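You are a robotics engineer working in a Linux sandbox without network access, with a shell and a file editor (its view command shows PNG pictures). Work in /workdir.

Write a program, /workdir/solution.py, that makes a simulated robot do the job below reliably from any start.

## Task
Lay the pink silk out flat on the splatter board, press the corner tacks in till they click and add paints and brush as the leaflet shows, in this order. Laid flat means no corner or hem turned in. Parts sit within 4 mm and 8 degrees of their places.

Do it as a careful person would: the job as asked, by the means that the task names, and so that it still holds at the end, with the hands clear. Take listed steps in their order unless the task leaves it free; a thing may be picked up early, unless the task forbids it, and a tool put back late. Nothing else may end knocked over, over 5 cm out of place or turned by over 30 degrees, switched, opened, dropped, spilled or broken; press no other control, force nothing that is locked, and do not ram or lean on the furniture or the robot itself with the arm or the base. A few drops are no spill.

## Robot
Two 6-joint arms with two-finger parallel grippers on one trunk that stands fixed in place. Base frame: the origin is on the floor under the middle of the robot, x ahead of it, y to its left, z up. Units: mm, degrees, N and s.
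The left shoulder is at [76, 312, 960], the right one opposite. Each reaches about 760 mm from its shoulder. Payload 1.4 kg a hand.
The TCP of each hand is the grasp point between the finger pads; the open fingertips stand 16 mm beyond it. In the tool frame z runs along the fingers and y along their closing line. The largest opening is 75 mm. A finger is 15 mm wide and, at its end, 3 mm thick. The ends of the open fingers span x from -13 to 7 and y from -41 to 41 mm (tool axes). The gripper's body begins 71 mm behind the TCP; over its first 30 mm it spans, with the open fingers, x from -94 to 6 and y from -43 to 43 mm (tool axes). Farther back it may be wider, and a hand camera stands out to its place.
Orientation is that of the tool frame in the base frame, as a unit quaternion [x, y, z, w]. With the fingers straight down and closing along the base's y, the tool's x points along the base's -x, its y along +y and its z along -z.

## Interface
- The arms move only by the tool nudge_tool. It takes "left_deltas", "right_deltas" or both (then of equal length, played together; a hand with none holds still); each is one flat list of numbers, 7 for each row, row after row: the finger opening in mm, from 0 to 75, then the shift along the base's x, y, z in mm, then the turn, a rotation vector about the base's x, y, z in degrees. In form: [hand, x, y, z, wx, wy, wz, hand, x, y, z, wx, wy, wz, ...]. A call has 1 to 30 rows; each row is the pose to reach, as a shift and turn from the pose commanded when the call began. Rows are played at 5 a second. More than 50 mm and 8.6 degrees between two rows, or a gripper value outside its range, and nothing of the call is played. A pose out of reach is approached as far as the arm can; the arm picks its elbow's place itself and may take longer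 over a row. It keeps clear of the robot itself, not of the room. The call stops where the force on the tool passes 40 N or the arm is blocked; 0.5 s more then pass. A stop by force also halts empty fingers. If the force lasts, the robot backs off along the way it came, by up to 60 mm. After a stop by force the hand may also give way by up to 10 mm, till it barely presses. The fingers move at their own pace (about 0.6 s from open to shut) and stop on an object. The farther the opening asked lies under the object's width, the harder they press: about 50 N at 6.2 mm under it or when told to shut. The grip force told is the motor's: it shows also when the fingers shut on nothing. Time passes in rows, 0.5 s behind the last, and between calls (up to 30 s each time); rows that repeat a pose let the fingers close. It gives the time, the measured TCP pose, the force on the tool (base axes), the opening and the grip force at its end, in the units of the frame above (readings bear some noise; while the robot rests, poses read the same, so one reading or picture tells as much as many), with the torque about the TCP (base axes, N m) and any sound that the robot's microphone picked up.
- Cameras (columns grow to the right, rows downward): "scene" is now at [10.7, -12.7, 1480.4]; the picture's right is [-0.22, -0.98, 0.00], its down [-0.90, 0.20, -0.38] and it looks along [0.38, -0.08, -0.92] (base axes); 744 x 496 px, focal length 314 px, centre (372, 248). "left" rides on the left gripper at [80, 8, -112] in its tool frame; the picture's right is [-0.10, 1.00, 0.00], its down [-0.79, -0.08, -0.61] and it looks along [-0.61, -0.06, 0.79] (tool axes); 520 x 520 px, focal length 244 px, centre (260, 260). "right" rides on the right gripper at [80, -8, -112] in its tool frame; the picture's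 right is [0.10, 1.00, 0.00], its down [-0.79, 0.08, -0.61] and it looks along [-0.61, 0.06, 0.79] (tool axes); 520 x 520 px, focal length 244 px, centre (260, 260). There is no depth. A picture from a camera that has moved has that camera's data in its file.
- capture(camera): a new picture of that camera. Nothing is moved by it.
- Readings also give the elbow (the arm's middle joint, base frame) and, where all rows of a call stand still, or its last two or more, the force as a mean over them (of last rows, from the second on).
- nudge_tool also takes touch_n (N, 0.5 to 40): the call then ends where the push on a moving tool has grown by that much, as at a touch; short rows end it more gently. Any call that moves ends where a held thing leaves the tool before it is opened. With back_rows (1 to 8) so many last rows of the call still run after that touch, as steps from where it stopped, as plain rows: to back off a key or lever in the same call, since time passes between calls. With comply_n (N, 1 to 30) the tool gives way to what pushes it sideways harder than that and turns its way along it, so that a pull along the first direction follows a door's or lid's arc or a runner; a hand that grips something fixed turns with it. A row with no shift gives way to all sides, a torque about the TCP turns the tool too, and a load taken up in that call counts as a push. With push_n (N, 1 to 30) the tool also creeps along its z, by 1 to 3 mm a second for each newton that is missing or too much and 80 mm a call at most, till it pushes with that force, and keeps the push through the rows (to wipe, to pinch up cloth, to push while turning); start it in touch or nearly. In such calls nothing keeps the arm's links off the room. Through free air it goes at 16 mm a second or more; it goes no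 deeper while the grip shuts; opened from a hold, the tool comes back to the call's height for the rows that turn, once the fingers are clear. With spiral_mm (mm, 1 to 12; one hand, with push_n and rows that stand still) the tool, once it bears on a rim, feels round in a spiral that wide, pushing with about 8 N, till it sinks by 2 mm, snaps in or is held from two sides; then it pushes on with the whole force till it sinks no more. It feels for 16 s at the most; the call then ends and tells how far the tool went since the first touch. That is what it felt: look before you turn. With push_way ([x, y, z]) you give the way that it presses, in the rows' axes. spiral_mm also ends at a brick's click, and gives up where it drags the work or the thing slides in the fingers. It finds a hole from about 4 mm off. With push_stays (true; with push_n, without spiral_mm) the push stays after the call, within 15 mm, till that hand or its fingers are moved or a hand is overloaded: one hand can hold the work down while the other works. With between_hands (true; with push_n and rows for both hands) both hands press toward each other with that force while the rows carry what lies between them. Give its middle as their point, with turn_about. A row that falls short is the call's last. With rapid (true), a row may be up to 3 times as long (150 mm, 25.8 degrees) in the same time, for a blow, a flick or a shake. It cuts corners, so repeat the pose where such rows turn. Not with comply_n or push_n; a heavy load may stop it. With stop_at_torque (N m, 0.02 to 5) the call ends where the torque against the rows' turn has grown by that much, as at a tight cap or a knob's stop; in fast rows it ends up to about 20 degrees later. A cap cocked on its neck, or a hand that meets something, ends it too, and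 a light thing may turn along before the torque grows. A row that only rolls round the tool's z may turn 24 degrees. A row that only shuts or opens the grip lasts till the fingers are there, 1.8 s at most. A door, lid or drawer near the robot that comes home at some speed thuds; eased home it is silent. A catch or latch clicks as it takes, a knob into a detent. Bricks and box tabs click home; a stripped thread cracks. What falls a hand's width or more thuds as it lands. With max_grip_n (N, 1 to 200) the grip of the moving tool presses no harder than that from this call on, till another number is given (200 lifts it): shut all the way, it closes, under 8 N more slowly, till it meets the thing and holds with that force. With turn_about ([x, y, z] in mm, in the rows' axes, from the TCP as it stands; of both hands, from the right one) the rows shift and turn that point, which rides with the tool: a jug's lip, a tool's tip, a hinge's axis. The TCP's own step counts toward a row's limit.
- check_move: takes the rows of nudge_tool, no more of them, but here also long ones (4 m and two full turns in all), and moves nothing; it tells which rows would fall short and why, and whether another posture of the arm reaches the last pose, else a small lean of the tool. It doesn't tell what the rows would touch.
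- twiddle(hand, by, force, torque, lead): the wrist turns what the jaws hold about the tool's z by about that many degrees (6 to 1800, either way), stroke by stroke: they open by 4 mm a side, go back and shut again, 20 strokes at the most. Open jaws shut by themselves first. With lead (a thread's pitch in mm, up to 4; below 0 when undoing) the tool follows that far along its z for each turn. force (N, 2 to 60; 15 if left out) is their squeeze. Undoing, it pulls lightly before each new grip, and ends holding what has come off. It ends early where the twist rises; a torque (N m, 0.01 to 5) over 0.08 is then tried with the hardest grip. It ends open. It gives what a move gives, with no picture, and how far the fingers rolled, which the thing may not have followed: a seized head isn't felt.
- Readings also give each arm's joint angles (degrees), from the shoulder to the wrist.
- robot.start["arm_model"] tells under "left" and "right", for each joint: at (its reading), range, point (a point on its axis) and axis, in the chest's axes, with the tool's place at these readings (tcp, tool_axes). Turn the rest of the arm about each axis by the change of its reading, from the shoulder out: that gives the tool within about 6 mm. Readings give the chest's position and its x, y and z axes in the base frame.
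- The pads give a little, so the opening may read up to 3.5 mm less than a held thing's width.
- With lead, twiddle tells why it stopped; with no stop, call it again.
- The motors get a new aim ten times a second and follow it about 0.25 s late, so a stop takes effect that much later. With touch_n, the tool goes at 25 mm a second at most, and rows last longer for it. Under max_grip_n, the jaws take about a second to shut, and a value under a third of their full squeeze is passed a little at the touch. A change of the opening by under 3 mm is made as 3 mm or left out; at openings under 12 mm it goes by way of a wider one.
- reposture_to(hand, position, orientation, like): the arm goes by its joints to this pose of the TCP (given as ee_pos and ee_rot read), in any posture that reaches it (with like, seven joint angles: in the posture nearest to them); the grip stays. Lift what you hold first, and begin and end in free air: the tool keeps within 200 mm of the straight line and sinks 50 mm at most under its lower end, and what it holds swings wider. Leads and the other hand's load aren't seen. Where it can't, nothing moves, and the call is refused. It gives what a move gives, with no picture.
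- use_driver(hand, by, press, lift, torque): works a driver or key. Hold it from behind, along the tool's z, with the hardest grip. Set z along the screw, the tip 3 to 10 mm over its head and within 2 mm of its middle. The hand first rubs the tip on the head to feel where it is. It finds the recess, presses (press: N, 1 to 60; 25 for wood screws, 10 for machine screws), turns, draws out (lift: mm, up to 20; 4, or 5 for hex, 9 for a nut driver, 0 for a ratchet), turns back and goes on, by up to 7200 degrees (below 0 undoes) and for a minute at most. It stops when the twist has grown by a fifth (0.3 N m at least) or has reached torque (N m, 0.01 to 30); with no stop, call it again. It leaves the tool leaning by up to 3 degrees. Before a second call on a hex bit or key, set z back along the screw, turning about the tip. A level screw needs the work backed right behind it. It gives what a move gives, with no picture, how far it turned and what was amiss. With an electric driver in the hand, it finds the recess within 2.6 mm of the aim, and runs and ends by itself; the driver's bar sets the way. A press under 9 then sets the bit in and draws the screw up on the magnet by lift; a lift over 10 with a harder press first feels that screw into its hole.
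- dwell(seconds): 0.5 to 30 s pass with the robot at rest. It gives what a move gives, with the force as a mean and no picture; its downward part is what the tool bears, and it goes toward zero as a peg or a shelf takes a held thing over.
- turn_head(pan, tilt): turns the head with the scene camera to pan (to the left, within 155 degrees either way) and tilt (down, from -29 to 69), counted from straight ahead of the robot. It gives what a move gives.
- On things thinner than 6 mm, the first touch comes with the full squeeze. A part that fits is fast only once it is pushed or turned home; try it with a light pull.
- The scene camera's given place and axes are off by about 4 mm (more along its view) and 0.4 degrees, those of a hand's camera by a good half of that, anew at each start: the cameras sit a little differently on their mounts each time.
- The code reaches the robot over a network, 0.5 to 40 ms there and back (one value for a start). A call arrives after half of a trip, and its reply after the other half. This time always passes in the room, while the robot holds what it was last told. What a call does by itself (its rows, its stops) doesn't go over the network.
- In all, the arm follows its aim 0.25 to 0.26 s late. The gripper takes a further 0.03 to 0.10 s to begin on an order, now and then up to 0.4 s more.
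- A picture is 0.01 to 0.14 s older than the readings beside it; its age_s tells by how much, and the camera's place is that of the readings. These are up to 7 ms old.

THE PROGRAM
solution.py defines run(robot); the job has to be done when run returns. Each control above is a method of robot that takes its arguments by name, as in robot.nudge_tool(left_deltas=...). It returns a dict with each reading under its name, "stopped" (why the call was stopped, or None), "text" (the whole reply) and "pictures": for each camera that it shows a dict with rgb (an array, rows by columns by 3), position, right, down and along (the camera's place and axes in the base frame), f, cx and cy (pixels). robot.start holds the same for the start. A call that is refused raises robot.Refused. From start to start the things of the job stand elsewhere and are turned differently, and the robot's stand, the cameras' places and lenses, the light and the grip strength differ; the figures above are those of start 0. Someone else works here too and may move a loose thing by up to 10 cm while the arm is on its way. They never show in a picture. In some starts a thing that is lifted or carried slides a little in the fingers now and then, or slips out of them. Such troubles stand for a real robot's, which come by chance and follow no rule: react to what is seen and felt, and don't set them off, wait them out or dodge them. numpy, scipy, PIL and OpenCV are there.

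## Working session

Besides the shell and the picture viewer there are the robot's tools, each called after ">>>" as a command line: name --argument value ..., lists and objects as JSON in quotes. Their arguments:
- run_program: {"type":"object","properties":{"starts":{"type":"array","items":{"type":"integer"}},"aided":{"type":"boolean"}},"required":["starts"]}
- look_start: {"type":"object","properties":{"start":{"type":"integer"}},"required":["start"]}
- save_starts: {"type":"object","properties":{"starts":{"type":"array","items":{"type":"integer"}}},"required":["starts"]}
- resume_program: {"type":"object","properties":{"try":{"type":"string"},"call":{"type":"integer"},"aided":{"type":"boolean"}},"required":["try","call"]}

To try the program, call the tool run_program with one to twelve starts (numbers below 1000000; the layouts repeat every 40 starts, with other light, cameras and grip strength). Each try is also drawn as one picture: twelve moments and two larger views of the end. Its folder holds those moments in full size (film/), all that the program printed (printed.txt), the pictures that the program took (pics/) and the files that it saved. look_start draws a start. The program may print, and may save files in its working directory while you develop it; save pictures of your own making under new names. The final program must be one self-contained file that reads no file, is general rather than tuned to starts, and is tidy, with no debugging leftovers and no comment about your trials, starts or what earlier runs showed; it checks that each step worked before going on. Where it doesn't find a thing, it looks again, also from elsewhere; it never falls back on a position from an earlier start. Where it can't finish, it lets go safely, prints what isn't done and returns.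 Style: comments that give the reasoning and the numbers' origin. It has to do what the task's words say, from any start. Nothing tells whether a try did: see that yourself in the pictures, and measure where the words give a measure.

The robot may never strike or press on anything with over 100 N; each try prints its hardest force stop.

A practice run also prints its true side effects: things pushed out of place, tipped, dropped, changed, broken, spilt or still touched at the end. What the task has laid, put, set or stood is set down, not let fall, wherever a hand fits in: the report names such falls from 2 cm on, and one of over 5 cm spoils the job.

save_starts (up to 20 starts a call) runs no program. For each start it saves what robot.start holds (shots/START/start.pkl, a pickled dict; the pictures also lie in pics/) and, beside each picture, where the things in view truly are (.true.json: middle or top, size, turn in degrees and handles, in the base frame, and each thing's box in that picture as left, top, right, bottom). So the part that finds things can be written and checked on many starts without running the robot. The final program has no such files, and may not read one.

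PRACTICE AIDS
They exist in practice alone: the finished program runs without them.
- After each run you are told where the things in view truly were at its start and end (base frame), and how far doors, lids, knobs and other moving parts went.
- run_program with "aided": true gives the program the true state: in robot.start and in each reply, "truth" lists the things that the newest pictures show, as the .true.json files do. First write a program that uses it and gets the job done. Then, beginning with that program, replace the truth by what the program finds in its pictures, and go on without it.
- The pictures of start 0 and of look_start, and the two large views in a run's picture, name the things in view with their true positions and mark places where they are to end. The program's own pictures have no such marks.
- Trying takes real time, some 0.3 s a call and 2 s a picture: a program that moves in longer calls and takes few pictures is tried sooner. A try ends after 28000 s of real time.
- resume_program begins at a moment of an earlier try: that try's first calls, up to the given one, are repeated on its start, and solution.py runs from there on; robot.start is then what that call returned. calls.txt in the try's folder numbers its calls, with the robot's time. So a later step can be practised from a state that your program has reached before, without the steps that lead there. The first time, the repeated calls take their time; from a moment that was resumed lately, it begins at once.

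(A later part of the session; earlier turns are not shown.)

```bash
cd /workdir; cat dev/src/30_parts.py dev/src/35_silk_sight.py
```

```text
# ---------------------------------------------------------- the small parts
# Tacks, pots and brush are all turned shapes. A part's place is that of its
# foot (the pin's point, the pot's bottom, the handle's end) with its axis.

class Shape:
    """Convex pieces, each a list of (radius, height) circles; `label` spans heights of another colour.

    The fingers always close across the axis. Each hold gives the height at which they do, that point's place in
    the tool frame, the width there, the angles that they may make with the axis, and how poor a hold it is.
    """

    def __init__(self, pieces, length, holds, label=(0, 0)):
        circle = heading(np.arange(0, 360, 12))
        self.pieces = [np.vstack([r * circle + z * UP for r, z in piece]) for piece in pieces]
        self.points = np.vstack(self.pieces + [0 * UP])
        self.radius, self.length, self.holds, self.label = self.points[:, 0].max(), length, holds, label


ANY_LEAN = range(-135, 136, 5)
# A tack is held by its head, at angles that keep its disc off the fingers; by the disc only to set it up.
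# The very ends of the fingers, or their corners, hold less well, but get at a part that lies low or hemmed in.
TACK = Shape([[(18.7, 13.3), (18.7, 14.9), (7, 18.5)], [(6.2, 17), (6.2, 35)], [(8.3, 35.3), (8.3, 39.2)]], 39,
             [(37, (0, 0, 6), 16.6, range(-70, 116, 5), 0), (37, (0, 0, 11.5), 16.6, range(-80, 121, 10), 12),
              (14, (0, 0, 9), 37.4, ANY_LEAN[::2], 15), (14, (0, 0, 12), 37.4, ANY_LEAN[::2], 25),
              (14, (-6, 0, 12.5), 37.4, range(-75, -45, 5), 30)])
TACK_TILTS = (35, 113)
# Taken by its very lid, a far pot lets the hand lean out farthest before the camera meets the table.
POT = Shape([[(17.5, 0.5), (18, 40)]], 40,
            [(29, (0, 0, 4), 36, ANY_LEAN, 0), (31, (0, 0, 11), 36, ANY_LEAN, 0.7),
             (35, (0, 0, 11), 36, (58, 60, 62, 64), 3)], label=(5, 27))
# The brush is held between the notches of its rest, at angles that keep its ends off the palm.
BRUSH = Shape([[(5, 0), (6, 2), (6, 112), (4.7, 136)]], 162,
              [(height, (0, 0, 12), 12, [lean for lean in ANY_LEAN if abs(lean) > 40], 0) for height in (60, 75, 90)],
              label=(108, 140))


class Part:
    def __init__(self, shape, colour, foot, axis=UP):
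        self.shape, self.colour, self.foot, self.axis = shape, colour, foot, axis
        self.quality = 0.0

    @property
    def name(self):
        return {TACK: "tack", POT: self.colour + " pot", BRUSH: "brush"}[self.shape]

    @property
    def centre(self):
        return self.foot + self.axis * self.shape.length / 2

    @property
    def stuck(self):
        return self.foot[2] < TABLE - 8

    @property
    def girth(self):
        """For a part in the tool frame: its width between the fingers."""
        return min(self.shape.holds, key=lambda hold: norm(self.foot + hold[0] * self.axis - hold[1]))[2]

    @property
    def pieces(self):
        return [self.foot + piece @ frame_about(self.axis).T for piece in self.shape.pieces]

    def at(self, foot, axis=UP):
        return Part(self.shape, self.colour, foot, axis)

    def moved(self, p, R):
        """From a frame with this pose into the outer one."""
        return self.at(p + R @ self.foot, R @ self.axis)

    def seen_from(self, p, R):
        return self.at((self.foot - p) @ R, self.axis @ R)

    def resting(self, centre, axis, level):
        """With its middle over this place and its lowest point on this level."""
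        foot = centre - axis * self.shape.length / 2
        return self.at(vec(*foot[:2], level - (self.shape.points @ frame_about(axis)[2]).min()), axis)

    def solid(self):
        return Solid(self.centre, (self.shape.radius, self.shape.radius, self.shape.length / 2),
                     frame_about(self.axis), turned=True)

    def contour(self, view):
        """Points along the silhouette about 2 pixels apart, and their outward normals in the picture."""
        pieces = [piece for piece in self.pieces if piece[:, 2].max() > TABLE] or self.pieces
        hulls, points, normals, owners = [], [], [], []
        for k, piece in enumerate(pieces):
            uv = np.clip(view.project(piece), -2e3, 2e3)
            order = cv2.convexHull(uv.astype(np.float32), returnPoints=False)[:, 0]
            after = np.roll(order, -1)
            edge = uv[after] - uv[order]
            normal = unit(edge[:, ::-1] * (1, -1))
            hulls.append((normal, (normal * uv[order]).sum(1)))
            run = np.r_[0, np.cumsum(norm(edge))]
            count = int(np.clip(run[-1] / 2, 12, 150))
            share, i = np.modf(np.interp((np.arange(count) + 0.5) * run[-1] / count, run, np.arange(len(run))))
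            i = np.minimum(i.astype(int), len(order) - 1)
            points.append(piece[order[i]] + share[:, None] * (piece[after[i]] - piece[order[i]]))
            normals.append(normal[i])
            owners += [k] * count
        points, normals = np.vstack(points), np.vstack(normals)
        uv, height = view.project(points), (points - self.foot) @ self.axis
        keep = ((height <= self.shape.label[0]) | (height >= self.shape.label[1])) & ~view.screened(points)
        for k, (normal, offset) in enumerate(hulls):
            keep &= (np.array(owners) == k) | ((uv @ normal.T - offset).max(1) > 0.5)
        return points[keep], normals[keep]

    def edges(self, view, reach):
        """Seek the silhouette within `reach` pixels: points, normals, offsets and how plain the edge is, 0 to 1."""
        points, normal = self.contour(view)
        steps = np.arange(-reach - 2, reach + 2.01, 0.5)
        path = view.project(points)[:, None] + steps[:, None] * normal[:, None]
        if not len(path):
            return points, normal, steps[:0], steps[:0]
        own, colour, free = (sample(image, path) for image in (view.likeness(self.colour), view.smooth, view.free))
        # The colour test picks the edge; the steepest change of colour places it, as that needs no threshold.
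        plain = np.maximum(own[:, :-8] - own[:, 8:], 0)
        # Any contrast has to do where the colour is lost: an upright handle is in shade before a wall as pale as
        # itself, and a lid that is seen flat mirrors the room.
        flat = abs(unit(view.p - points) @ self.axis) < 0.45
        lost = flat & ((points - self.foot) @ self.axis > 39) & (self.shape is POT)
        lost |= self.shape is BRUSH and self.axis[2] > 0.5
        plain = np.maximum(plain, 0.4 * ramp(norm(colour[:, :-8] - colour[:, 8:]), 5, 30) * lost[:, None])
        plain = plain * (np.minimum(free[:, :-8], free[:, 8:]) > 0.99)
        slope = norm(colour[:, 5:-3] - colour[:, 3:-5])
        steps, rows = steps[4:-4], np.arange(len(path))
        k = np.clip((np.minimum(plain, 0.5) * slope * (1 - 0.4 * (steps / reach) ** 2)).argmax(1), 1, len(steps) - 2)
        a, b, c = (slope[rows, k + d] for d in (-1, 0, 1))
        offset = steps[k] + 0.5 * np.clip(0.5 * (a - c) / np.minimum(a - 2 * b + c, -1e-6), -1, 1)
        seen = free[:, len(steps) // 2:][:, :9].min(1) > 0.99
        return points[seen], normal[seen], offset[seen], plain[rows, k][seen]

    def fit(self, views, sure, tilt, reaches=(8, 5, 3, 2)):
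        """The part fitted to its silhouettes. `sure` (mm) and `tilt` (degrees) tell how far off this guess may be.

        Blur swells or shrinks a silhouette by up to a pixel, so each view has that as a further unknown.
        The result's quality is the share of the silhouette that shows where it should.
        """
        part, change = self.at(self.foot, self.axis), np.zeros(6 + len(views))
        prior = np.diag(np.r_[np.broadcast_to(sure, 3), np.broadcast_to(tilt, 3), [0.5] * len(views)] ** -2.0)
        for reach in reaches:
            J, miss, plain = [], [], []
            for view, swell in zip(views, np.eye(len(views))):
                points, normal, offset, strength = part.edges(view, reach)
                nudged = view.project(points + 0.01 * np.eye(3)[:, None])
                slope = ((nudged - view.project(points)) * normal).sum(-1).T * 100
                J.append(np.hstack([slope, np.radians(np.cross(points - part.centre, slope)),
                                    np.tile(swell, (len(points), 1))]))
                miss, plain = np.r_[miss, offset], np.r_[plain, strength]
            if len(miss) < 12:
                break
            J, step = np.vstack(J), 0 * change
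            for _ in range(5):
                weight = ramp(plain, 0.15, 0.5) / (1 + ((miss - J @ step) * 4 / reach) ** 2)
                step = np.linalg.solve(J.T * weight @ J + prior, J.T @ (weight * miss) - prior @ change)
            change[:6] += step[:6]
            axis = turn(step[3:6]) @ part.axis
            part = self.at(part.centre + step[:3] - axis * self.shape.length / 2, axis)
            part.quality = np.mean((plain > 0.3) & (abs(miss - J @ step) < 1))
        return part

    def fit_at_rest(self, views, sure, reaches=(8, 5, 3, 2)):
        """The same for a part that rests on something: only a tack has much choice in its height and slant."""
        height, slant = (4, 8) if self.shape is TACK else (1.5, 0.5)
        return self.fit(views, (sure, sure, height), (slant, slant, 3 if self.shape is BRUSH else 20), reaches)

    def fit_in_hand(self, views):
        """The best fit for a held part, which may have slid down or swung round in the fingers."""
        tries = [self.at(self.foot - drop * UP, self.axis).fit(views, 3, 3, (6, 4, 2)) for drop in (0, 7, 14, 21)]
        tries += [self.fit(views, 1.5, 2, (4, 3, 2)), self.fit(views, 8, 15, (14, 10, 6, 3, 2))]
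        # The farther it is to have moved, the better that has to explain the pictures.
        return max(tries, key=lambda part: 80 * part.quality - norm(part.centre - self.centre)
                   - angle_between(part.axis, self.axis))

    def fit_anyhow(self, views):
        """The best fit from all the ways in which a tack or a pot can lie about here."""
        # A tack stands on its pin, leans on pin and disc, or lies on disc and head; a pot stands or lies.
        poses = [(UP, 0)] + [(sin(tilt) * heading(way) + cos(tilt) * UP, 0)
                             for tilt in (TACK_TILTS if self.shape is TACK else (90,)) for way in range(0, 360, 60)]
        # A tack may also stand 5 mm higher, in its block, or be stuck in the table up to its neck.
        poses += [(UP, -5), (UP, 22)] * (self.shape is TACK)
        tries = [self.resting(self.centre, axis, ground(self.centre) - sunk).fit_at_rest(views, 15, (8, 5, 2))
                 for axis, sunk in poses]
        # Of equal fits, the plainer pose wins.
        best = max(tries, key=lambda part: part.quality + 0.1 * part.axis[2] - 0.2 * part.stuck)
        best = best.fit_at_rest(views, 5, (3, 2, 2))
        if self.shape is POT and best.quality < 0.75:
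            # The label cuts a lying pot's colour into two bands, 14 mm from its middle; the guess may be on either.
            lying = [self.resting(self.centre + 14 * axis, axis, ground(self.centre)).fit_at_rest(views, 15, (10, 6, 2))
                     for axis in heading(np.arange(0, 360, 30))]
            lying = max(lying, key=lambda part: part.quality).fit_at_rest(views, 5, (3, 2, 2))
            best = max(best, lying, key=lambda part: part.quality + 0.1 * part.axis[2])
        if self.shape is POT and ground(best.centre) == 0 and best.quality < 0.7:
            # On the rim of a well it may be cocked at any slant.
            cocked = [self.resting(self.centre, unit(heading(way) + UP), -8).fit(views, 10, 20, (10, 8, 5, 3, 2))
                      for way in range(0, 360, 60)]
            best = max(cocked + [best], key=lambda part: part.quality + 0.15 * (part is best))
        return best

    def seam(self, views):
        """How plainly the seam under a pot's lid shows, 31 mm up. Nothing else tells its two ends apart."""
        axes, contrast = frame_about(self.axis), 0.0
        for view in views:
            facing = heading(bearing((view.p - self.centre) @ axes) + np.arange(-60, 61, 5))
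            wall = self.foot + (17.7 * facing + np.arange(29.5, 33.1, 0.5)[:, None, None] * UP) @ axes.T
            contrast += np.percentile(np.ptp(sample(view.smooth, view.project(wall)), axis=0).sum(1), 30)
        return contrast


class Chart:
    """A map of the table and the board as seen from above."""

    def __init__(self, xs, ys, step):
        self.origin, self.step = vec(xs[0], ys[0]), step
        xs, ys = np.arange(*xs, step), np.arange(*ys, step)
        self.points = grid(xs, ys, [0]).reshape(len(xs), len(ys), 3)
        self.points[..., 2] = ground(self.points)

    def place(self, pixel):
        xy = self.origin + self.step * np.asarray(pixel, float)[..., ::-1]
        return np.concatenate([xy, ground(xy)[..., None]], -1)

    def pixel(self, place):
        return ((place[..., :2] - self.origin) / self.step)[..., ::-1]

    def layers(self, views, material, height=0.0):
        """For each view: how much each place at this height looks like the material, and whether it shows."""
        pixels = [view.project(self.points + height * UP) for view in views]
        return (np.array([sample(view.likeness(material), uv) for view, uv in zip(views, pixels)]),
                np.array([sample(view.free, uv) > 0.99 for view, uv in zip(views, pixels)]))

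    def votes(self, views, material, height):
        """How well the views agree on the material. What is really at another height, they see at different places."""
        likeness, seen = self.layers(views, material, height)
        return ((likeness * seen).sum(0) / (seen.sum(0) + 0.3)).astype(np.float32)

    def depth(self, mask):
        """How many mm each place lies inside the mask."""
        return cv2.distanceTransform(np.pad(mask, 1).astype(np.uint8), cv2.DIST_L2, 5)[1:-1, 1:-1] * self.step


# Where parts are sought: the board, and the table from its near edge to beside the leaflet.
WORK_AREA = Chart((-228, 400), (-300, 620), 3.0)
# Good fits reach a quality of 0.7 to 1; those to things that only look alike stay under this.
PLAIN = 0.45


def find_brush(views):
    """Scores and poses of white bars, as long as the handle, that lie on a darker ground."""
    guesses = []
    offsets = grid(np.arange(-27, 28), np.arange(-27, 28), [0]).reshape(55, 55, 3) * WORK_AREA.step
    for height in (6, 14):  # on the table, on its rest
        votes = WORK_AREA.votes(views, "white", height)
        for way in range(0, 180, 6):
            along, across, _ = np.moveaxis(offsets @ rot("z", way), 2, 0)
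            bars = [(abs(along) < 60) & (abs(across - side) < 5) for side in (0, -15, 15)]
            middle, *flanks = (cv2.filter2D(votes, -1, np.float32(bar / bar.sum())) for bar in bars)
            _, peak, _, pixel = cv2.minMaxLoc(middle - np.maximum(*flanks))
            guesses.append((peak, WORK_AREA.place(pixel) + height * UP, heading(way)))
    found = []
    for peak, middle, way in sorted(guesses, key=lambda guess: -guess[0])[:3]:
        for axis in (way, -way):
            brush = Part(BRUSH, "white", middle - 60 * axis, axis).fit_at_rest(views, 12, (8, 8, 5, 3, 2))
            # The dark bristles tell which end is which.
            bristles = brush.foot + np.outer(np.arange(140, 151, 2), brush.axis)
            light = [np.mean(sample(view.smooth, view.project(bristles)) / view.gain)
                     for view in views if view.sees(bristles).all()]
            if peak > 0.25 and light and np.median(light) < 125:
                found.append((peak + brush.quality - np.median(light) / 100, brush))
    return found


def find_parts(views, shape, colour):
    """All parts of this kind that show, the plainest first."""
    if shape is BRUSH:
        found = find_brush(views)
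    else:
        heights = (15, 24) if shape is TACK else (22, 36)
        votes = sum(WORK_AREA.votes(views, colour, height) for height in heights) / 2
        # Less their surroundings, spots of a part's size stand out from wide patches.
        votes, found = blur(votes, 3) - blur(votes, 9), []
        for _ in range(7 if shape is TACK else 4):
            _, peak, _, pixel = cv2.minMaxLoc(votes)
            if peak < (0.13 if shape is TACK else 0.2):
                break
            cv2.circle(votes, pixel, 10, 0, -1)
            part = Part(shape, colour, WORK_AREA.place(pixel)).fit_anyhow(views)
            found.append((peak + part.quality, part))
    kept = []
    for _, part in sorted(found, key=lambda entry: -entry[0]):
        new = all(norm(part.centre - other.centre) > 20 for other in kept)
        # Past the table's near edge, the robot's dark feet show on the floor.
        if new and part.quality > PLAIN and part.centre[0] > TABLE_EDGE:
            kept.append(part)
    return kept[:len(HOLES) if shape is TACK else 1]


# --------------------------------------------------------- seeing the silk

SILK_SIZE = 248.0
# The ways from the middle to the square's corners; numbers k and 3 - k lie opposite.
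QUARTERS = grid((-1, 1), (-1, 1), [0])
SILK_AREA = Chart((-210, 260), (-560, 300), 1.0)


def cross(a, b):
    return a[..., 0] * b[..., 1] - a[..., 1] * b[..., 0]


class Corner:
    """A tip of the silk's outline, and the direction of the hem that follows it anticlockwise.

    The flaw is under 1 where it is sharp and square between straight hems, as only a corner that lies flat is.
    """

    def __init__(self, place, hem, flaw):
        self.place, self.hem, self.flaw = place, hem, flaw


class Silk:
    """The silk's outline on the table and the board, anticlockwise in steps of 1 mm."""

    def __init__(self, views):
        likeness, seen = SILK_AREA.layers(views, "silk", 1)
        # The brighter a picture, the more of it is burnt out, and the less say it has.
        say = seen * np.exp([-10 * max(view.gain.max(), 1) for view in views])[:, None, None]
        pink = (likeness * say).sum(0) > 0.5 * say.sum(0)
        # The closing bridges the white sheen along folds, the opening drops coloured fringes of other things.
        patches = blobs(shrink(grow(shrink(pink, 3), 7), 4), 3000)
        if not patches:
            raise Trouble("the silk is not to be seen")
        # Where a tack hides a hem, that is taken to run straight on.
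        hull = cv2.fillConvexPoly(np.zeros(pink.shape, np.uint8), cv2.convexHull(np.int32(pixels_of(patches[0]))), 1)
        tacks = grow(shrink(np.prod(SILK_AREA.layers(views, "teal", 1), 0).max(0) > 0.5, 3), 13)
        whole = blobs(patches[0] | tacks & (hull > 0), 3000)[0]
        (contour,), _ = cv2.findContours(np.uint8(whole), cv2.RETR_EXTERNAL, cv2.CHAIN_APPROX_NONE)
        self.mask = cv2.fillPoly(np.zeros(pink.shape, np.uint8), [contour], 1) > 0
        self.centre = SILK_AREA.place(pixels_of(self.mask).mean(0))
        points = SILK_AREA.place(contour[:, 0]) * (1, 1, 0)
        points = np.mean([np.roll(points, k, 0) for k in range(-2, 3)], 0)
        run = np.r_[0, np.cumsum(norm(np.diff(points, axis=0)))]
        self.outline = np.column_stack([np.interp(np.arange(run[-1]), run, column) for column in points.T])
        self.tips = self.outline[(self.outline @ QUARTERS.T).argmax(0)]
        # What each diagonal lacks is taken up in folds and tucks. Blur rounds 3.5 mm off each tip.
        self.lacks = SILK_SIZE * np.sqrt(2) - 7 - norm(self.tips - self.tips[::-1])

    def corners(self):
        """The tips of the outline, the flattest first. A pinch needs 50 mm of each hem."""
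        index, legs = np.arange(len(self.outline)), []
        for way in (1, -1):
            points = self.outline[(index[:, None] + way * np.arange(8, 50)) % len(index)]
            middle = points.mean(1)
            direction = unit(points[:, 21:].mean(1) - middle)
            legs.append((middle, direction, abs(cross(points - middle[:, None], direction[:, None])).max(1)))
        (a, ahead, bent_a), (b, behind, bent_b) = legs
        tips = a + ahead * (cross(b - a, behind) / (cross(ahead, behind) + 1e-9))[:, None]
        angle = atan2(cross(ahead, behind), (ahead * behind).sum(1)) % 360
        flaw = ((angle - 90) / 15) ** 2 + (np.maximum(bent_a, bent_b) / 4) ** 2 + (norm(tips - self.outline) / 9) ** 2
        tips[:, 2], corners = ground(tips), []
        while flaw.min() < 12:
            k = flaw.argmin()
            corners.append(Corner(tips[k], unit(ahead[k] + np.cross(behind[k], UP)), flaw[k]))
            flaw[(k + np.arange(-40, 41)) % len(index)] = np.inf
        return corners

    @property
    def shortfalls(self):
        """For each corner of the square, how far the two hems beside it lie inside their places."""
        short = SILK_SIZE / 2 - 2 - (self.tips * QUARTERS)[:, :2]
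        if abs(short).max() < 12:
            # That near, a stretch of each hem tells it better than the tip.
            for i, k in np.ndindex(4, 2):
                points = self.outline * QUARTERS[i]
                hem = points[(abs(points[:, 1 - k] - 85) < 20) & (points[:, k] > 0), k]
                short[i, k] = SILK_SIZE / 2 - np.mean(np.percentile(hem, (30, 50, 70)))
        # Blur moves all hems in or out alike, by up to 2 mm.
        return short - np.clip(short.mean(), -2, 2)

    @property
    def miss(self):
        """How far its outline is, at worst, from the edge of the square that it should fill."""
        side = grid([SILK_SIZE / 2], np.linspace(-0.48, 0.48, 24) * SILK_SIZE, [0])
        square = side @ inverse(rot("z", np.arange(0, 360, 90)))
        return norm(square[:, :, None] - self.outline).min(-1).max()
```

```bash
cd /workdir; cat dev/src/40_arm.py
```

```text
# ---------------------------------------------------------------- the arms

# The hand cameras' nominal mounts (place and rotation vector in the tool frame).
CAMERA_MOUNT = {"left": (vec(80, 8, -112), vec(-28.46, -31.36, 91.77)),
                "right": (vec(80, -8, -112), vec(-30.58, -27.73, 81.12))}
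FINGERTIP, WIDE_OPEN, LINK_RADIUS = 16.0, 75.0, 48.0

# The motors' readings are off by joint zeros, sag under weight, play in the
# gears and the seat of the arm and of the hand. These are fitted to pictures
# of the board; below are their usual values and how far they stray.
ZERO, SAG, PLAY, SEAT, SEAT_TURN, HAND, HAND_TURN = (
    slice(0, 6), slice(6, 12), slice(12, 18), slice(18, 21), slice(21, 24), slice(24, 27), slice(27, 30))
ERROR_USUAL = np.r_[np.zeros(6), 0, 0.8, 0.7, 0.3, -0.3, 0, -0.14, -0.07, -0.08, -0.04, -0.05, -0.05,
                    np.zeros(3), 0, -0.8, 0, np.zeros(6)]
ERROR_SPREAD = np.r_[0.7, 1, 1.5, 3, 1, 2, 0.01, 0.5, 0.5, 0.3, 0.3, 0.01, [0.04] * 6,
                     17, 8, 10, 0.4, 0.5, 0.01, [0.7] * 3, [0.25] * 3]
# What that model leaves unexplained at any one pose: 0.5 mm and 0.1 degrees, with some to spare.
POSE_NOISE = np.diag([0.7] * 3 + [0.12] * 3) ** 2
# A joint comes to rest this far short of its command (degrees), by friction.
FRICTION = vec(0.22, 0.6, 0.55, 0.35, 0.3, 0.4)
# N m for each degree that a joint's command leads its reading, measured by pressing on the board.
STIFFNESS = vec(1.4, 1.4, 1.4, 0.22, 0.22, 0.22)
# The robot keeps its hands out of this box round its own plate (base frame, probed with check_move).
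GUARDED = Solid((0, 0, 828), (180, 444, 42))


def hand_hulls(opening):
    """Corner points (tool frame) of the hand's convex parts: two fingers, slide and wrist."""
    hulls = []
    for side in (-1, 1):
        y = opening / 2
        hulls.append(np.vstack([grid((-4, 7), (side * y, side * (y + 3.5)), [FINGERTIP]),
                                grid((-42, 7), (side * y, side * (y + 13)), [-30]),
                                grid((-88, 7), (side * y, side * (y + 26)), (-66, -82))]))
    return hulls + [grid((-94, 7), (-50, 50), (-68, -104)), grid((-80, -10), (-36, 36), (-100, -200))]


def hand_balls(opening):
    """The hand as balls, rows of centre (tool frame) and radius: fingers, slide, motor, camera strut, camera."""
    balls = []
    for z in (14.3, 9, 3, -5, -15, -28, -42, -58):
        back, thick = (np.interp(z, (-66, -30, FINGERTIP), sizes) for sizes in ((-88, -42, -9), (20, 12, 3.5)))
        for x in np.linspace(back + thick / 2, 7 - thick / 2, 3 if z > -20 else 4):
            balls += [(x, side * (opening + thick) / 2, z, 0.55 * thick) for side in (-1, 1)]
    return np.vstack([balls, grid((-78, -44, -10), (-30, 0, 30), [-87], [22]), (-44, 0, -125, 38),
                      (15, 0, -134, 14), (48, 0, -127, 14), (86, -8, -120, 19), (86, 8, -120, 19)])


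def away(R):
    """The way in which open fingers leave a part without brushing it.

    That is as near to straight up as may be, but fingers that point at the robot back out from under its plate.
    """
    wish, across = UP + np.maximum(-R[..., :1, 2], 0) * (1.2, 0, 0), R[..., :, 1]
    return unit(wish - across * (across * wish).sum(-1, keepdims=True))


def find_fingertip(view, near):
    """The pixel of a dark fingertip's very end, which points up in the picture; None on a dark ground."""
    u, v = np.round(near).astype(int)
    patch = cv2.resize(view.rgb[v - 16:v + 24, u - 22:u + 22].mean(2).astype(np.float32), None, fx=4, fy=4)
    dark, light = np.percentile(patch, (4, 60))
    pieces = blobs(patch < (dark + light) / 2, 400)
    if light - dark < 50 or len(pieces) != 1 or pieces[0][0].any():
        return None
    points = pixels_of(pieces[0])
    top = points[:, 1].min()
    end = points[points[:, 1] < top + 20, 0]
    return vec(u - 22.375 + end.mean() / 4, v - 16.5 + top / 4) if np.ptp(end) < 50 else None


class Link:
    """The robot, with its newest readings."""

    def __init__(self, robot):
        self.robot = robot
        self.reply = robot.start
        self.clicks = 0

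    def call(self, name, **arguments):
        try:
            self.reply = getattr(self.robot, name)(**arguments)
        except self.robot.Refused as refusal:
            raise Trouble(f"{name} was refused: {refusal}") from refusal
        self.clicks += any(sound in self.reply["text"].partition("heard")[2] for sound in ("snap", "click"))
        return self.reply

    def picture(self, camera):
        return self.robot.capture(camera=camera)["pictures"][camera]

    def play(self, paths):
        """Run paths {arm: joint rows} of equal length together. True if nothing cut them short."""
        commands = np.array([arm.commands(path) for arm, path in paths.items()])
        # nudge_tool takes rows of up to 50 mm and 8.6 degrees; longer ones are split.
        p, R = forward(commands)
        turned = norm(rotvec((R[:, 1:] @ inverse(R[:, :-1])).reshape(-1, 3, 3))).reshape(len(paths), -1)
        splits = np.maximum(norm(np.diff(p, axis=1)) / 48, turned / 8.2).max(0).astype(int) + 1
        rows = np.concatenate([np.linspace(commands[:, k], commands[:, k + 1], count + 1)[1:]
                               for k, count in enumerate(splits)])
        for batch in np.array_split(rows, (len(rows) + 29) // 30):
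            orders = {arm.name + "_deltas": arm.deltas(batch[:, k]) for k, arm in enumerate(paths)}
            reply = self.call("nudge_tool", **orders)
            whole = not reply["stopped"] and "out of reach" not in reply["text"]
            for arm, command in zip(paths, batch[-1]):
                arm.command, arm.pushed = command, arm.push
                arm.take_note(whole)
            if not whole:
                return False
        return True


class Arm:
    """One arm, steered by where its hand truly is in the board's frame."""

    def __init__(self, link, name):
        self.link, self.name, self.side = link, name, 1 if name == "left" else -1
        self.base, self.axes = ARM_BASE[name], np.eye(3)
        self.errors, self.covariance = ERROR_USUAL.copy(), np.diag(ERROR_SPREAD ** 2)
        self.sightings, self.calibrated = [], False
        self.mounts, self.mount_known = [], False
        self.mount, self.mount_axes = CAMERA_MOUNT[name][0], turn(CAMERA_MOUNT[name][1])
        self.opening = WIDE_OPEN
        self.q = self.read_joints()
        self.command = self.q.copy()
        self.way = np.zeros(6)      # which way each joint was last driven, -1 to 1
        self.slack = np.zeros(6)    # on which side of its play each joint rests
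        self.droop = np.zeros(6)    # command minus reading that is not friction
        self.friction = FRICTION.copy()
        self.local = np.zeros(3)    # what the last picture added to the model, good near there
        self.push = np.zeros(3)     # the force that the hand is to put on its work by the end of the next move
        self.pushed = np.zeros(3)
        self.touching = False
        self.held = None            # the part in the fingers, in the tool frame
        self.gain = None

    def read_joints(self):
        """The joint readings, whose rounding is made good by the finer reading of the TCP's place."""
        reply = self.link.reply
        swing, shoulder, _, elbow, pitch, yaw, roll = reply[self.name + "_joint angles"]
        q = vec(-self.side * swing, shoulder, elbow, pitch, self.side * (yaw - 90), self.side * roll)
        miss = reply[self.name + "_ee_pos"] - ARM_BASE[self.name] - forward(q)[0]
        return q + np.degrees(np.linalg.pinv(levers(q).T) @ miss / 1000)

    @property
    def width(self):
        return self.link.reply[self.name + "_gripper_width"]

    @property
    def force(self):
        return vec(*self.link.reply[self.name + "_ft_force"])

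    def model(self, q, slack, e):
        p, R = forward(q + e[..., ZERO] + e[..., SAG] * gravity_load(q) + e[..., PLAY] * slack)
        seat = self.axes @ turn(e[..., SEAT_TURN])
        return (self.base + e[..., SEAT] + apply(seat, p + apply(R, e[..., HAND])),
                seat @ R @ turn(e[..., HAND_TURN]))

    def pose(self, q=None):
        """True TCP pose, now or at other joint readings."""
        p, R = self.model(self.q if q is None else q, self.slack, self.errors)
        return p + self.local, R

    def balls(self, q, opening):
        """Centres (n, balls, 3) and radii of balls that cover hand and arm at n joint readings."""
        p, R = self.pose(q)
        hand, (a, b, c) = hand_balls(opening), link_angles(q)
        outward = heading(q[:, 0]) @ self.axes.T
        chain = [p - R @ WRIST_TO_TCP]
        for lean, length, count in ((c, WRIST_LINK, 1), (b, FOREARM, 4), (a, UPPER_ARM / 4, 1)):
            for _ in range(count):
                chain.append(chain[-1] - length / count * (sin(lean)[:, None] * outward + cos(lean)[:, None] * UP))
        return (np.concatenate([p[:, None] + hand[:, :3] @ inverse(R), np.stack(chain, 1)], 1),
                np.r_[hand[:, 3], [LINK_RADIUS] * len(chain)])

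    def distance(self, points):
        """From these points to hand and arm as they are now, taken 30 % stouter, about as the robot's guard does."""
        (centres,), radii = self.balls(self.q[None], self.width)
        return (cdist(points.reshape(-1, 3), centres) - 1.3 * radii).min(1).reshape(points.shape[:-1])

    def guard_gap(self, q, opening):
        """At n joint commands: mm left till the robot stops the hand. It takes the camera and its strut for a line."""
        (p, R), hand = forward(q), hand_balls(opening)
        hand[-4:, 3] = 0
        return (GUARDED.distance(ARM_BASE[self.name] + p[:, None] + hand[:, :3] @ inverse(R)) - hand[:, 3]).min(1)

    def joints(self, p, R):
        """Joint readings at which the TCP truly has these poses."""
        e = self.errors
        unseat = inverse(self.axes @ turn(e[SEAT_TURN]))
        R = unseat @ R @ inverse(turn(e[HAND_TURN]))
        q = backward(apply(unseat, p - self.local - self.base - e[SEAT]) - R @ e[HAND], R) - e[ZERO]
        q = q - e[SAG] * gravity_load(q - e[SAG] * gravity_load(q)) - e[PLAY] * self.slack
        # A joint that turns back has to cross its play first.
        return q - e[PLAY] * (np.clip(self.slack + (q - self.q) / 0.1, -1, 1) - self.slack)

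    # ---- seeing

    def camera(self, q, slack, e):
        p, R = self.model(q, slack, e)
        return p + R @ self.mount, R @ self.mount_axes

    def camera_slopes(self, q, slack):
        """Camera poses at n readings, and their change with each error of the model (n, 6, errors)."""
        nudged = self.errors + np.vstack([0 * self.errors, np.eye(len(self.errors)) * 0.01])
        p, R = self.camera(q[:, None], slack[:, None], nudged)
        turned = rotvec((R[:, 1:] @ inverse(R[:, :1])).reshape(-1, 3, 3)).reshape(len(q), -1, 3)
        return p[:, 0], R[:, 0], inverse(np.concatenate([p[:, 1:] - p[:, :1], turned], -1)) * 100

    def refit(self):
        """Fit the arm's errors to all sightings of the board so far."""
        q, slack, seen_p, seen_R, A, b = (np.array(column) for column in zip(*self.sightings))
        prior = np.diag(ERROR_SPREAD ** -2.0)
        for sweep in range(3):
            p, R, slopes = self.camera_slopes(q, slack)
            miss = b - apply(A, np.hstack([p - seen_p, rotvec(R @ inverse(seen_R))]))
            # After the first sweep, a sighting that disagrees with the rest loses its say.
            weight = 1 / np.sqrt(1 + (norm(miss) / 5) ** 2 * (sweep > 0))
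            J = (A @ slopes * weight[:, None, None]).reshape(-1, len(prior))
            self.covariance = np.linalg.inv(J.T @ J + prior)
            pull = J.T @ (miss * weight[:, None]).ravel() - prior @ (self.errors - ERROR_USUAL)
            self.errors = self.errors + self.covariance @ pull

    def fit_mount(self, picture):
        """Find the camera's seat on the hand from where it sees the open fingertips."""
        view = View(picture, CAMERA_MOUNT[self.name][0], self.mount_axes)
        ends = grid([6.3], (-self.width / 2 - 1.8, self.width / 2 + 1.8), [FINGERTIP])
        found = [find_fingertip(view, uv) for uv in view.project(ends)]
        if all(uv is not None for uv in found):
            across = [np.eye(3) - np.outer(d, d) for d in view.rays(np.array(found))]
            mount = np.linalg.solve(sum(across), sum(M @ end for M, end in zip(across, ends)))
            # Something dark behind a finger lengthens it, so two pictures have to agree on a likely place.
            if norm(mount - self.mount) < 16 and any(norm(mount - other) < 1 for other in self.mounts):
                self.mount, self.mount_known = mount, True
            self.mounts.append(mount)

    def look(self, covers):
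        """A picture with its true pose. The board, where it shows, corrects the arm's model."""
        picture = self.link.picture(self.name)
        if self.width > 70 and not self.mount_known:
            self.fit_mount(picture)
        (p,), (R,), (slopes,) = self.camera_slopes(self.q[None], self.slack[None])
        view = View(picture, p, R)
        tcp, axes = self.model(self.q, self.slack, self.errors)
        for hull in hand_hulls(self.width):
            view.hide(tcp + hull @ axes.T, 2 if self.mount_known else 8)
        bare = view.free.copy()
        for hull in covers:
            view.hide(hull, 2)
        # A hand that bears on something is bent by it; such a picture says little about the free arm.
        noise = POSE_NOISE * (9 if self.touching else 1)
        if self.calibrated:
            fit = track_board(view, slopes @ self.covariance @ slopes.T + noise)
        else:
            # The first pictures are each fitted for themselves, so that one bad fit can be outvoted.
            fit = seek_board(view, slopes * ERROR_SPREAD ** 2 @ slopes.T + noise)
        if fit is None:
            view.p, view.R = p + self.local, R
        else:
            A, b, _ = fit
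            soften = np.linalg.inv(np.linalg.cholesky(np.eye(6) + A @ noise @ A.T))
            self.sightings.append((self.q, self.slack, view.p, view.R, soften @ A, soften @ b))
            self.refit()
            seen = view.p - view.R @ self.mount_axes.T @ self.mount
            self.local = seen - self.model(self.q, self.slack, self.errors)[0]
        view.balance(self.gain)
        view.free, self.gain = bare, view.gain
        return view

    # ---- moving

    def commands(self, path):
        """The present command and one for each row. Each joint is led by its friction and its share of the push.

        A command that simply lay deeper would also push sideways, as the arm is much stiffer along itself.
        """
        last, rows = self.q, [self.command]
        for q, push in zip(path, np.linspace(self.pushed, self.push, len(path) + 1)[1:]):
            self.way, last = np.clip(self.way + (q - last) / 0.05, -1, 1), q
            rows.append(q + self.droop + self.friction * self.way + levers(q) @ push / STIFFNESS)
        return rows

    def deltas(self, commands):
        """Joint commands as the rows that nudge_tool and check_move take."""
        p, R = forward(np.vstack([self.command, commands]))
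        turns = rotvec(R @ R[0].T)
        # The robot blends the rows' rotation vectors, so these must not flip over at 180 degrees.
        for k in range(1, len(turns)):
            turns[k] = min(turns[k], turns[k] - 360 * unit(turns[k]), key=lambda w: norm(w - turns[k - 1]))
        return np.c_[[self.opening] * len(commands), p[1:] - p[0], turns[1:]].ravel().tolist()

    def take_note(self, as_ordered):
        """After a move, learn from how far each joint trails its command."""
        q = self.read_joints()
        moved, self.q = q - self.q, q
        far = abs(moved) > 1
        self.slack = np.where(far, self.way, np.clip(self.slack + moved / 0.12, -1, 1))
        self.local = self.local * np.exp(-abs(moved).max() / 25)
        if not as_ordered:
            # A call that is cut short leaves the command about where the arm is, or as far on as it still pushes.
            self.push, self.pushed = np.zeros(3), -self.force * self.touching
            self.command = q + self.droop + levers(q) @ self.pushed / STIFFNESS
        elif not self.touching:
            trail = self.command - q - self.droop
            driven = (abs(self.way) > 0.9) & (abs(moved) > 0.1)
            surprise = np.where(driven, trail - self.friction * self.way,
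                                trail - np.clip(trail, -self.friction, self.friction))
            # Weight explains up to a degree. Beyond that the command itself was not where it was thought to be.
            usual = surprise / max(abs(surprise).max(), 1)
            self.command = self.command - (surprise - usual)
            self.droop = self.droop + 0.8 * usual
            self.friction = np.clip(self.friction + 0.1 * usual * self.way * driven, FRICTION / 2, FRICTION * 2)

    def line(self, p, R=None, step=30.0, rows=0):
        """Joint rows along a straight line to a pose: so many, or else `step` mm apart."""
        p0, R0 = self.pose()
        w = np.zeros(3) if R is None else rotvec(R @ R0.T)
        count = rows or int(max(norm(p - p0) / step, norm(w) / min(6.0, step / 2))) + 1
        t = np.arange(1, count + 1)[:, None] / count
        return self.joints(p0 + t * (p - p0), turn(t * w) @ R0)

    def objection(self, p, R):
        """Why the robot's own guard would not let the hand come down to this pose; empty if it would."""
        above, goal = self.joints(np.array([p + 50 * away(R), p]), R)
        rows = self.deltas(np.vstack([np.linspace(self.command, above, 9)[1:], goal]))
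        text = self.link.robot.check_move(**{self.name + "_deltas": rows})["text"]
        # The rows that fall short are listed before the reason. Only the last two matter.
        return text if {"8", "9"} & set(text.split("(")[0]) else ""

    def follow(self, path):
        if joint_room(path).min() < min(0.0, joint_room(self.q)) - 3:
            raise Trouble(f"out of the {self.name} arm's reach")
        return self.link.play({self: path})

    def move(self, p, R=None, step=30.0):
        if not self.follow(self.line(p, R, step)):
            raise Trouble(f"the {self.name} arm was stopped")

    def settle(self, p, R, within=0.7):
        """Creep up on a pose until the readings say that it is reached."""
        for _ in range(4):
            if norm(self.pose()[0] - p) < within:
                break
            self.move(p, R)

    def grip(self, opening):
        """Work the fingers while the arm keeps its command."""
        self.opening, row = opening, [float(opening)] + [0.0] * 6
        if self.link.call("nudge_tool", **{self.name + "_deltas": row})["stopped"]:
            self.take_note(False)
        self.q = self.read_joints()
```

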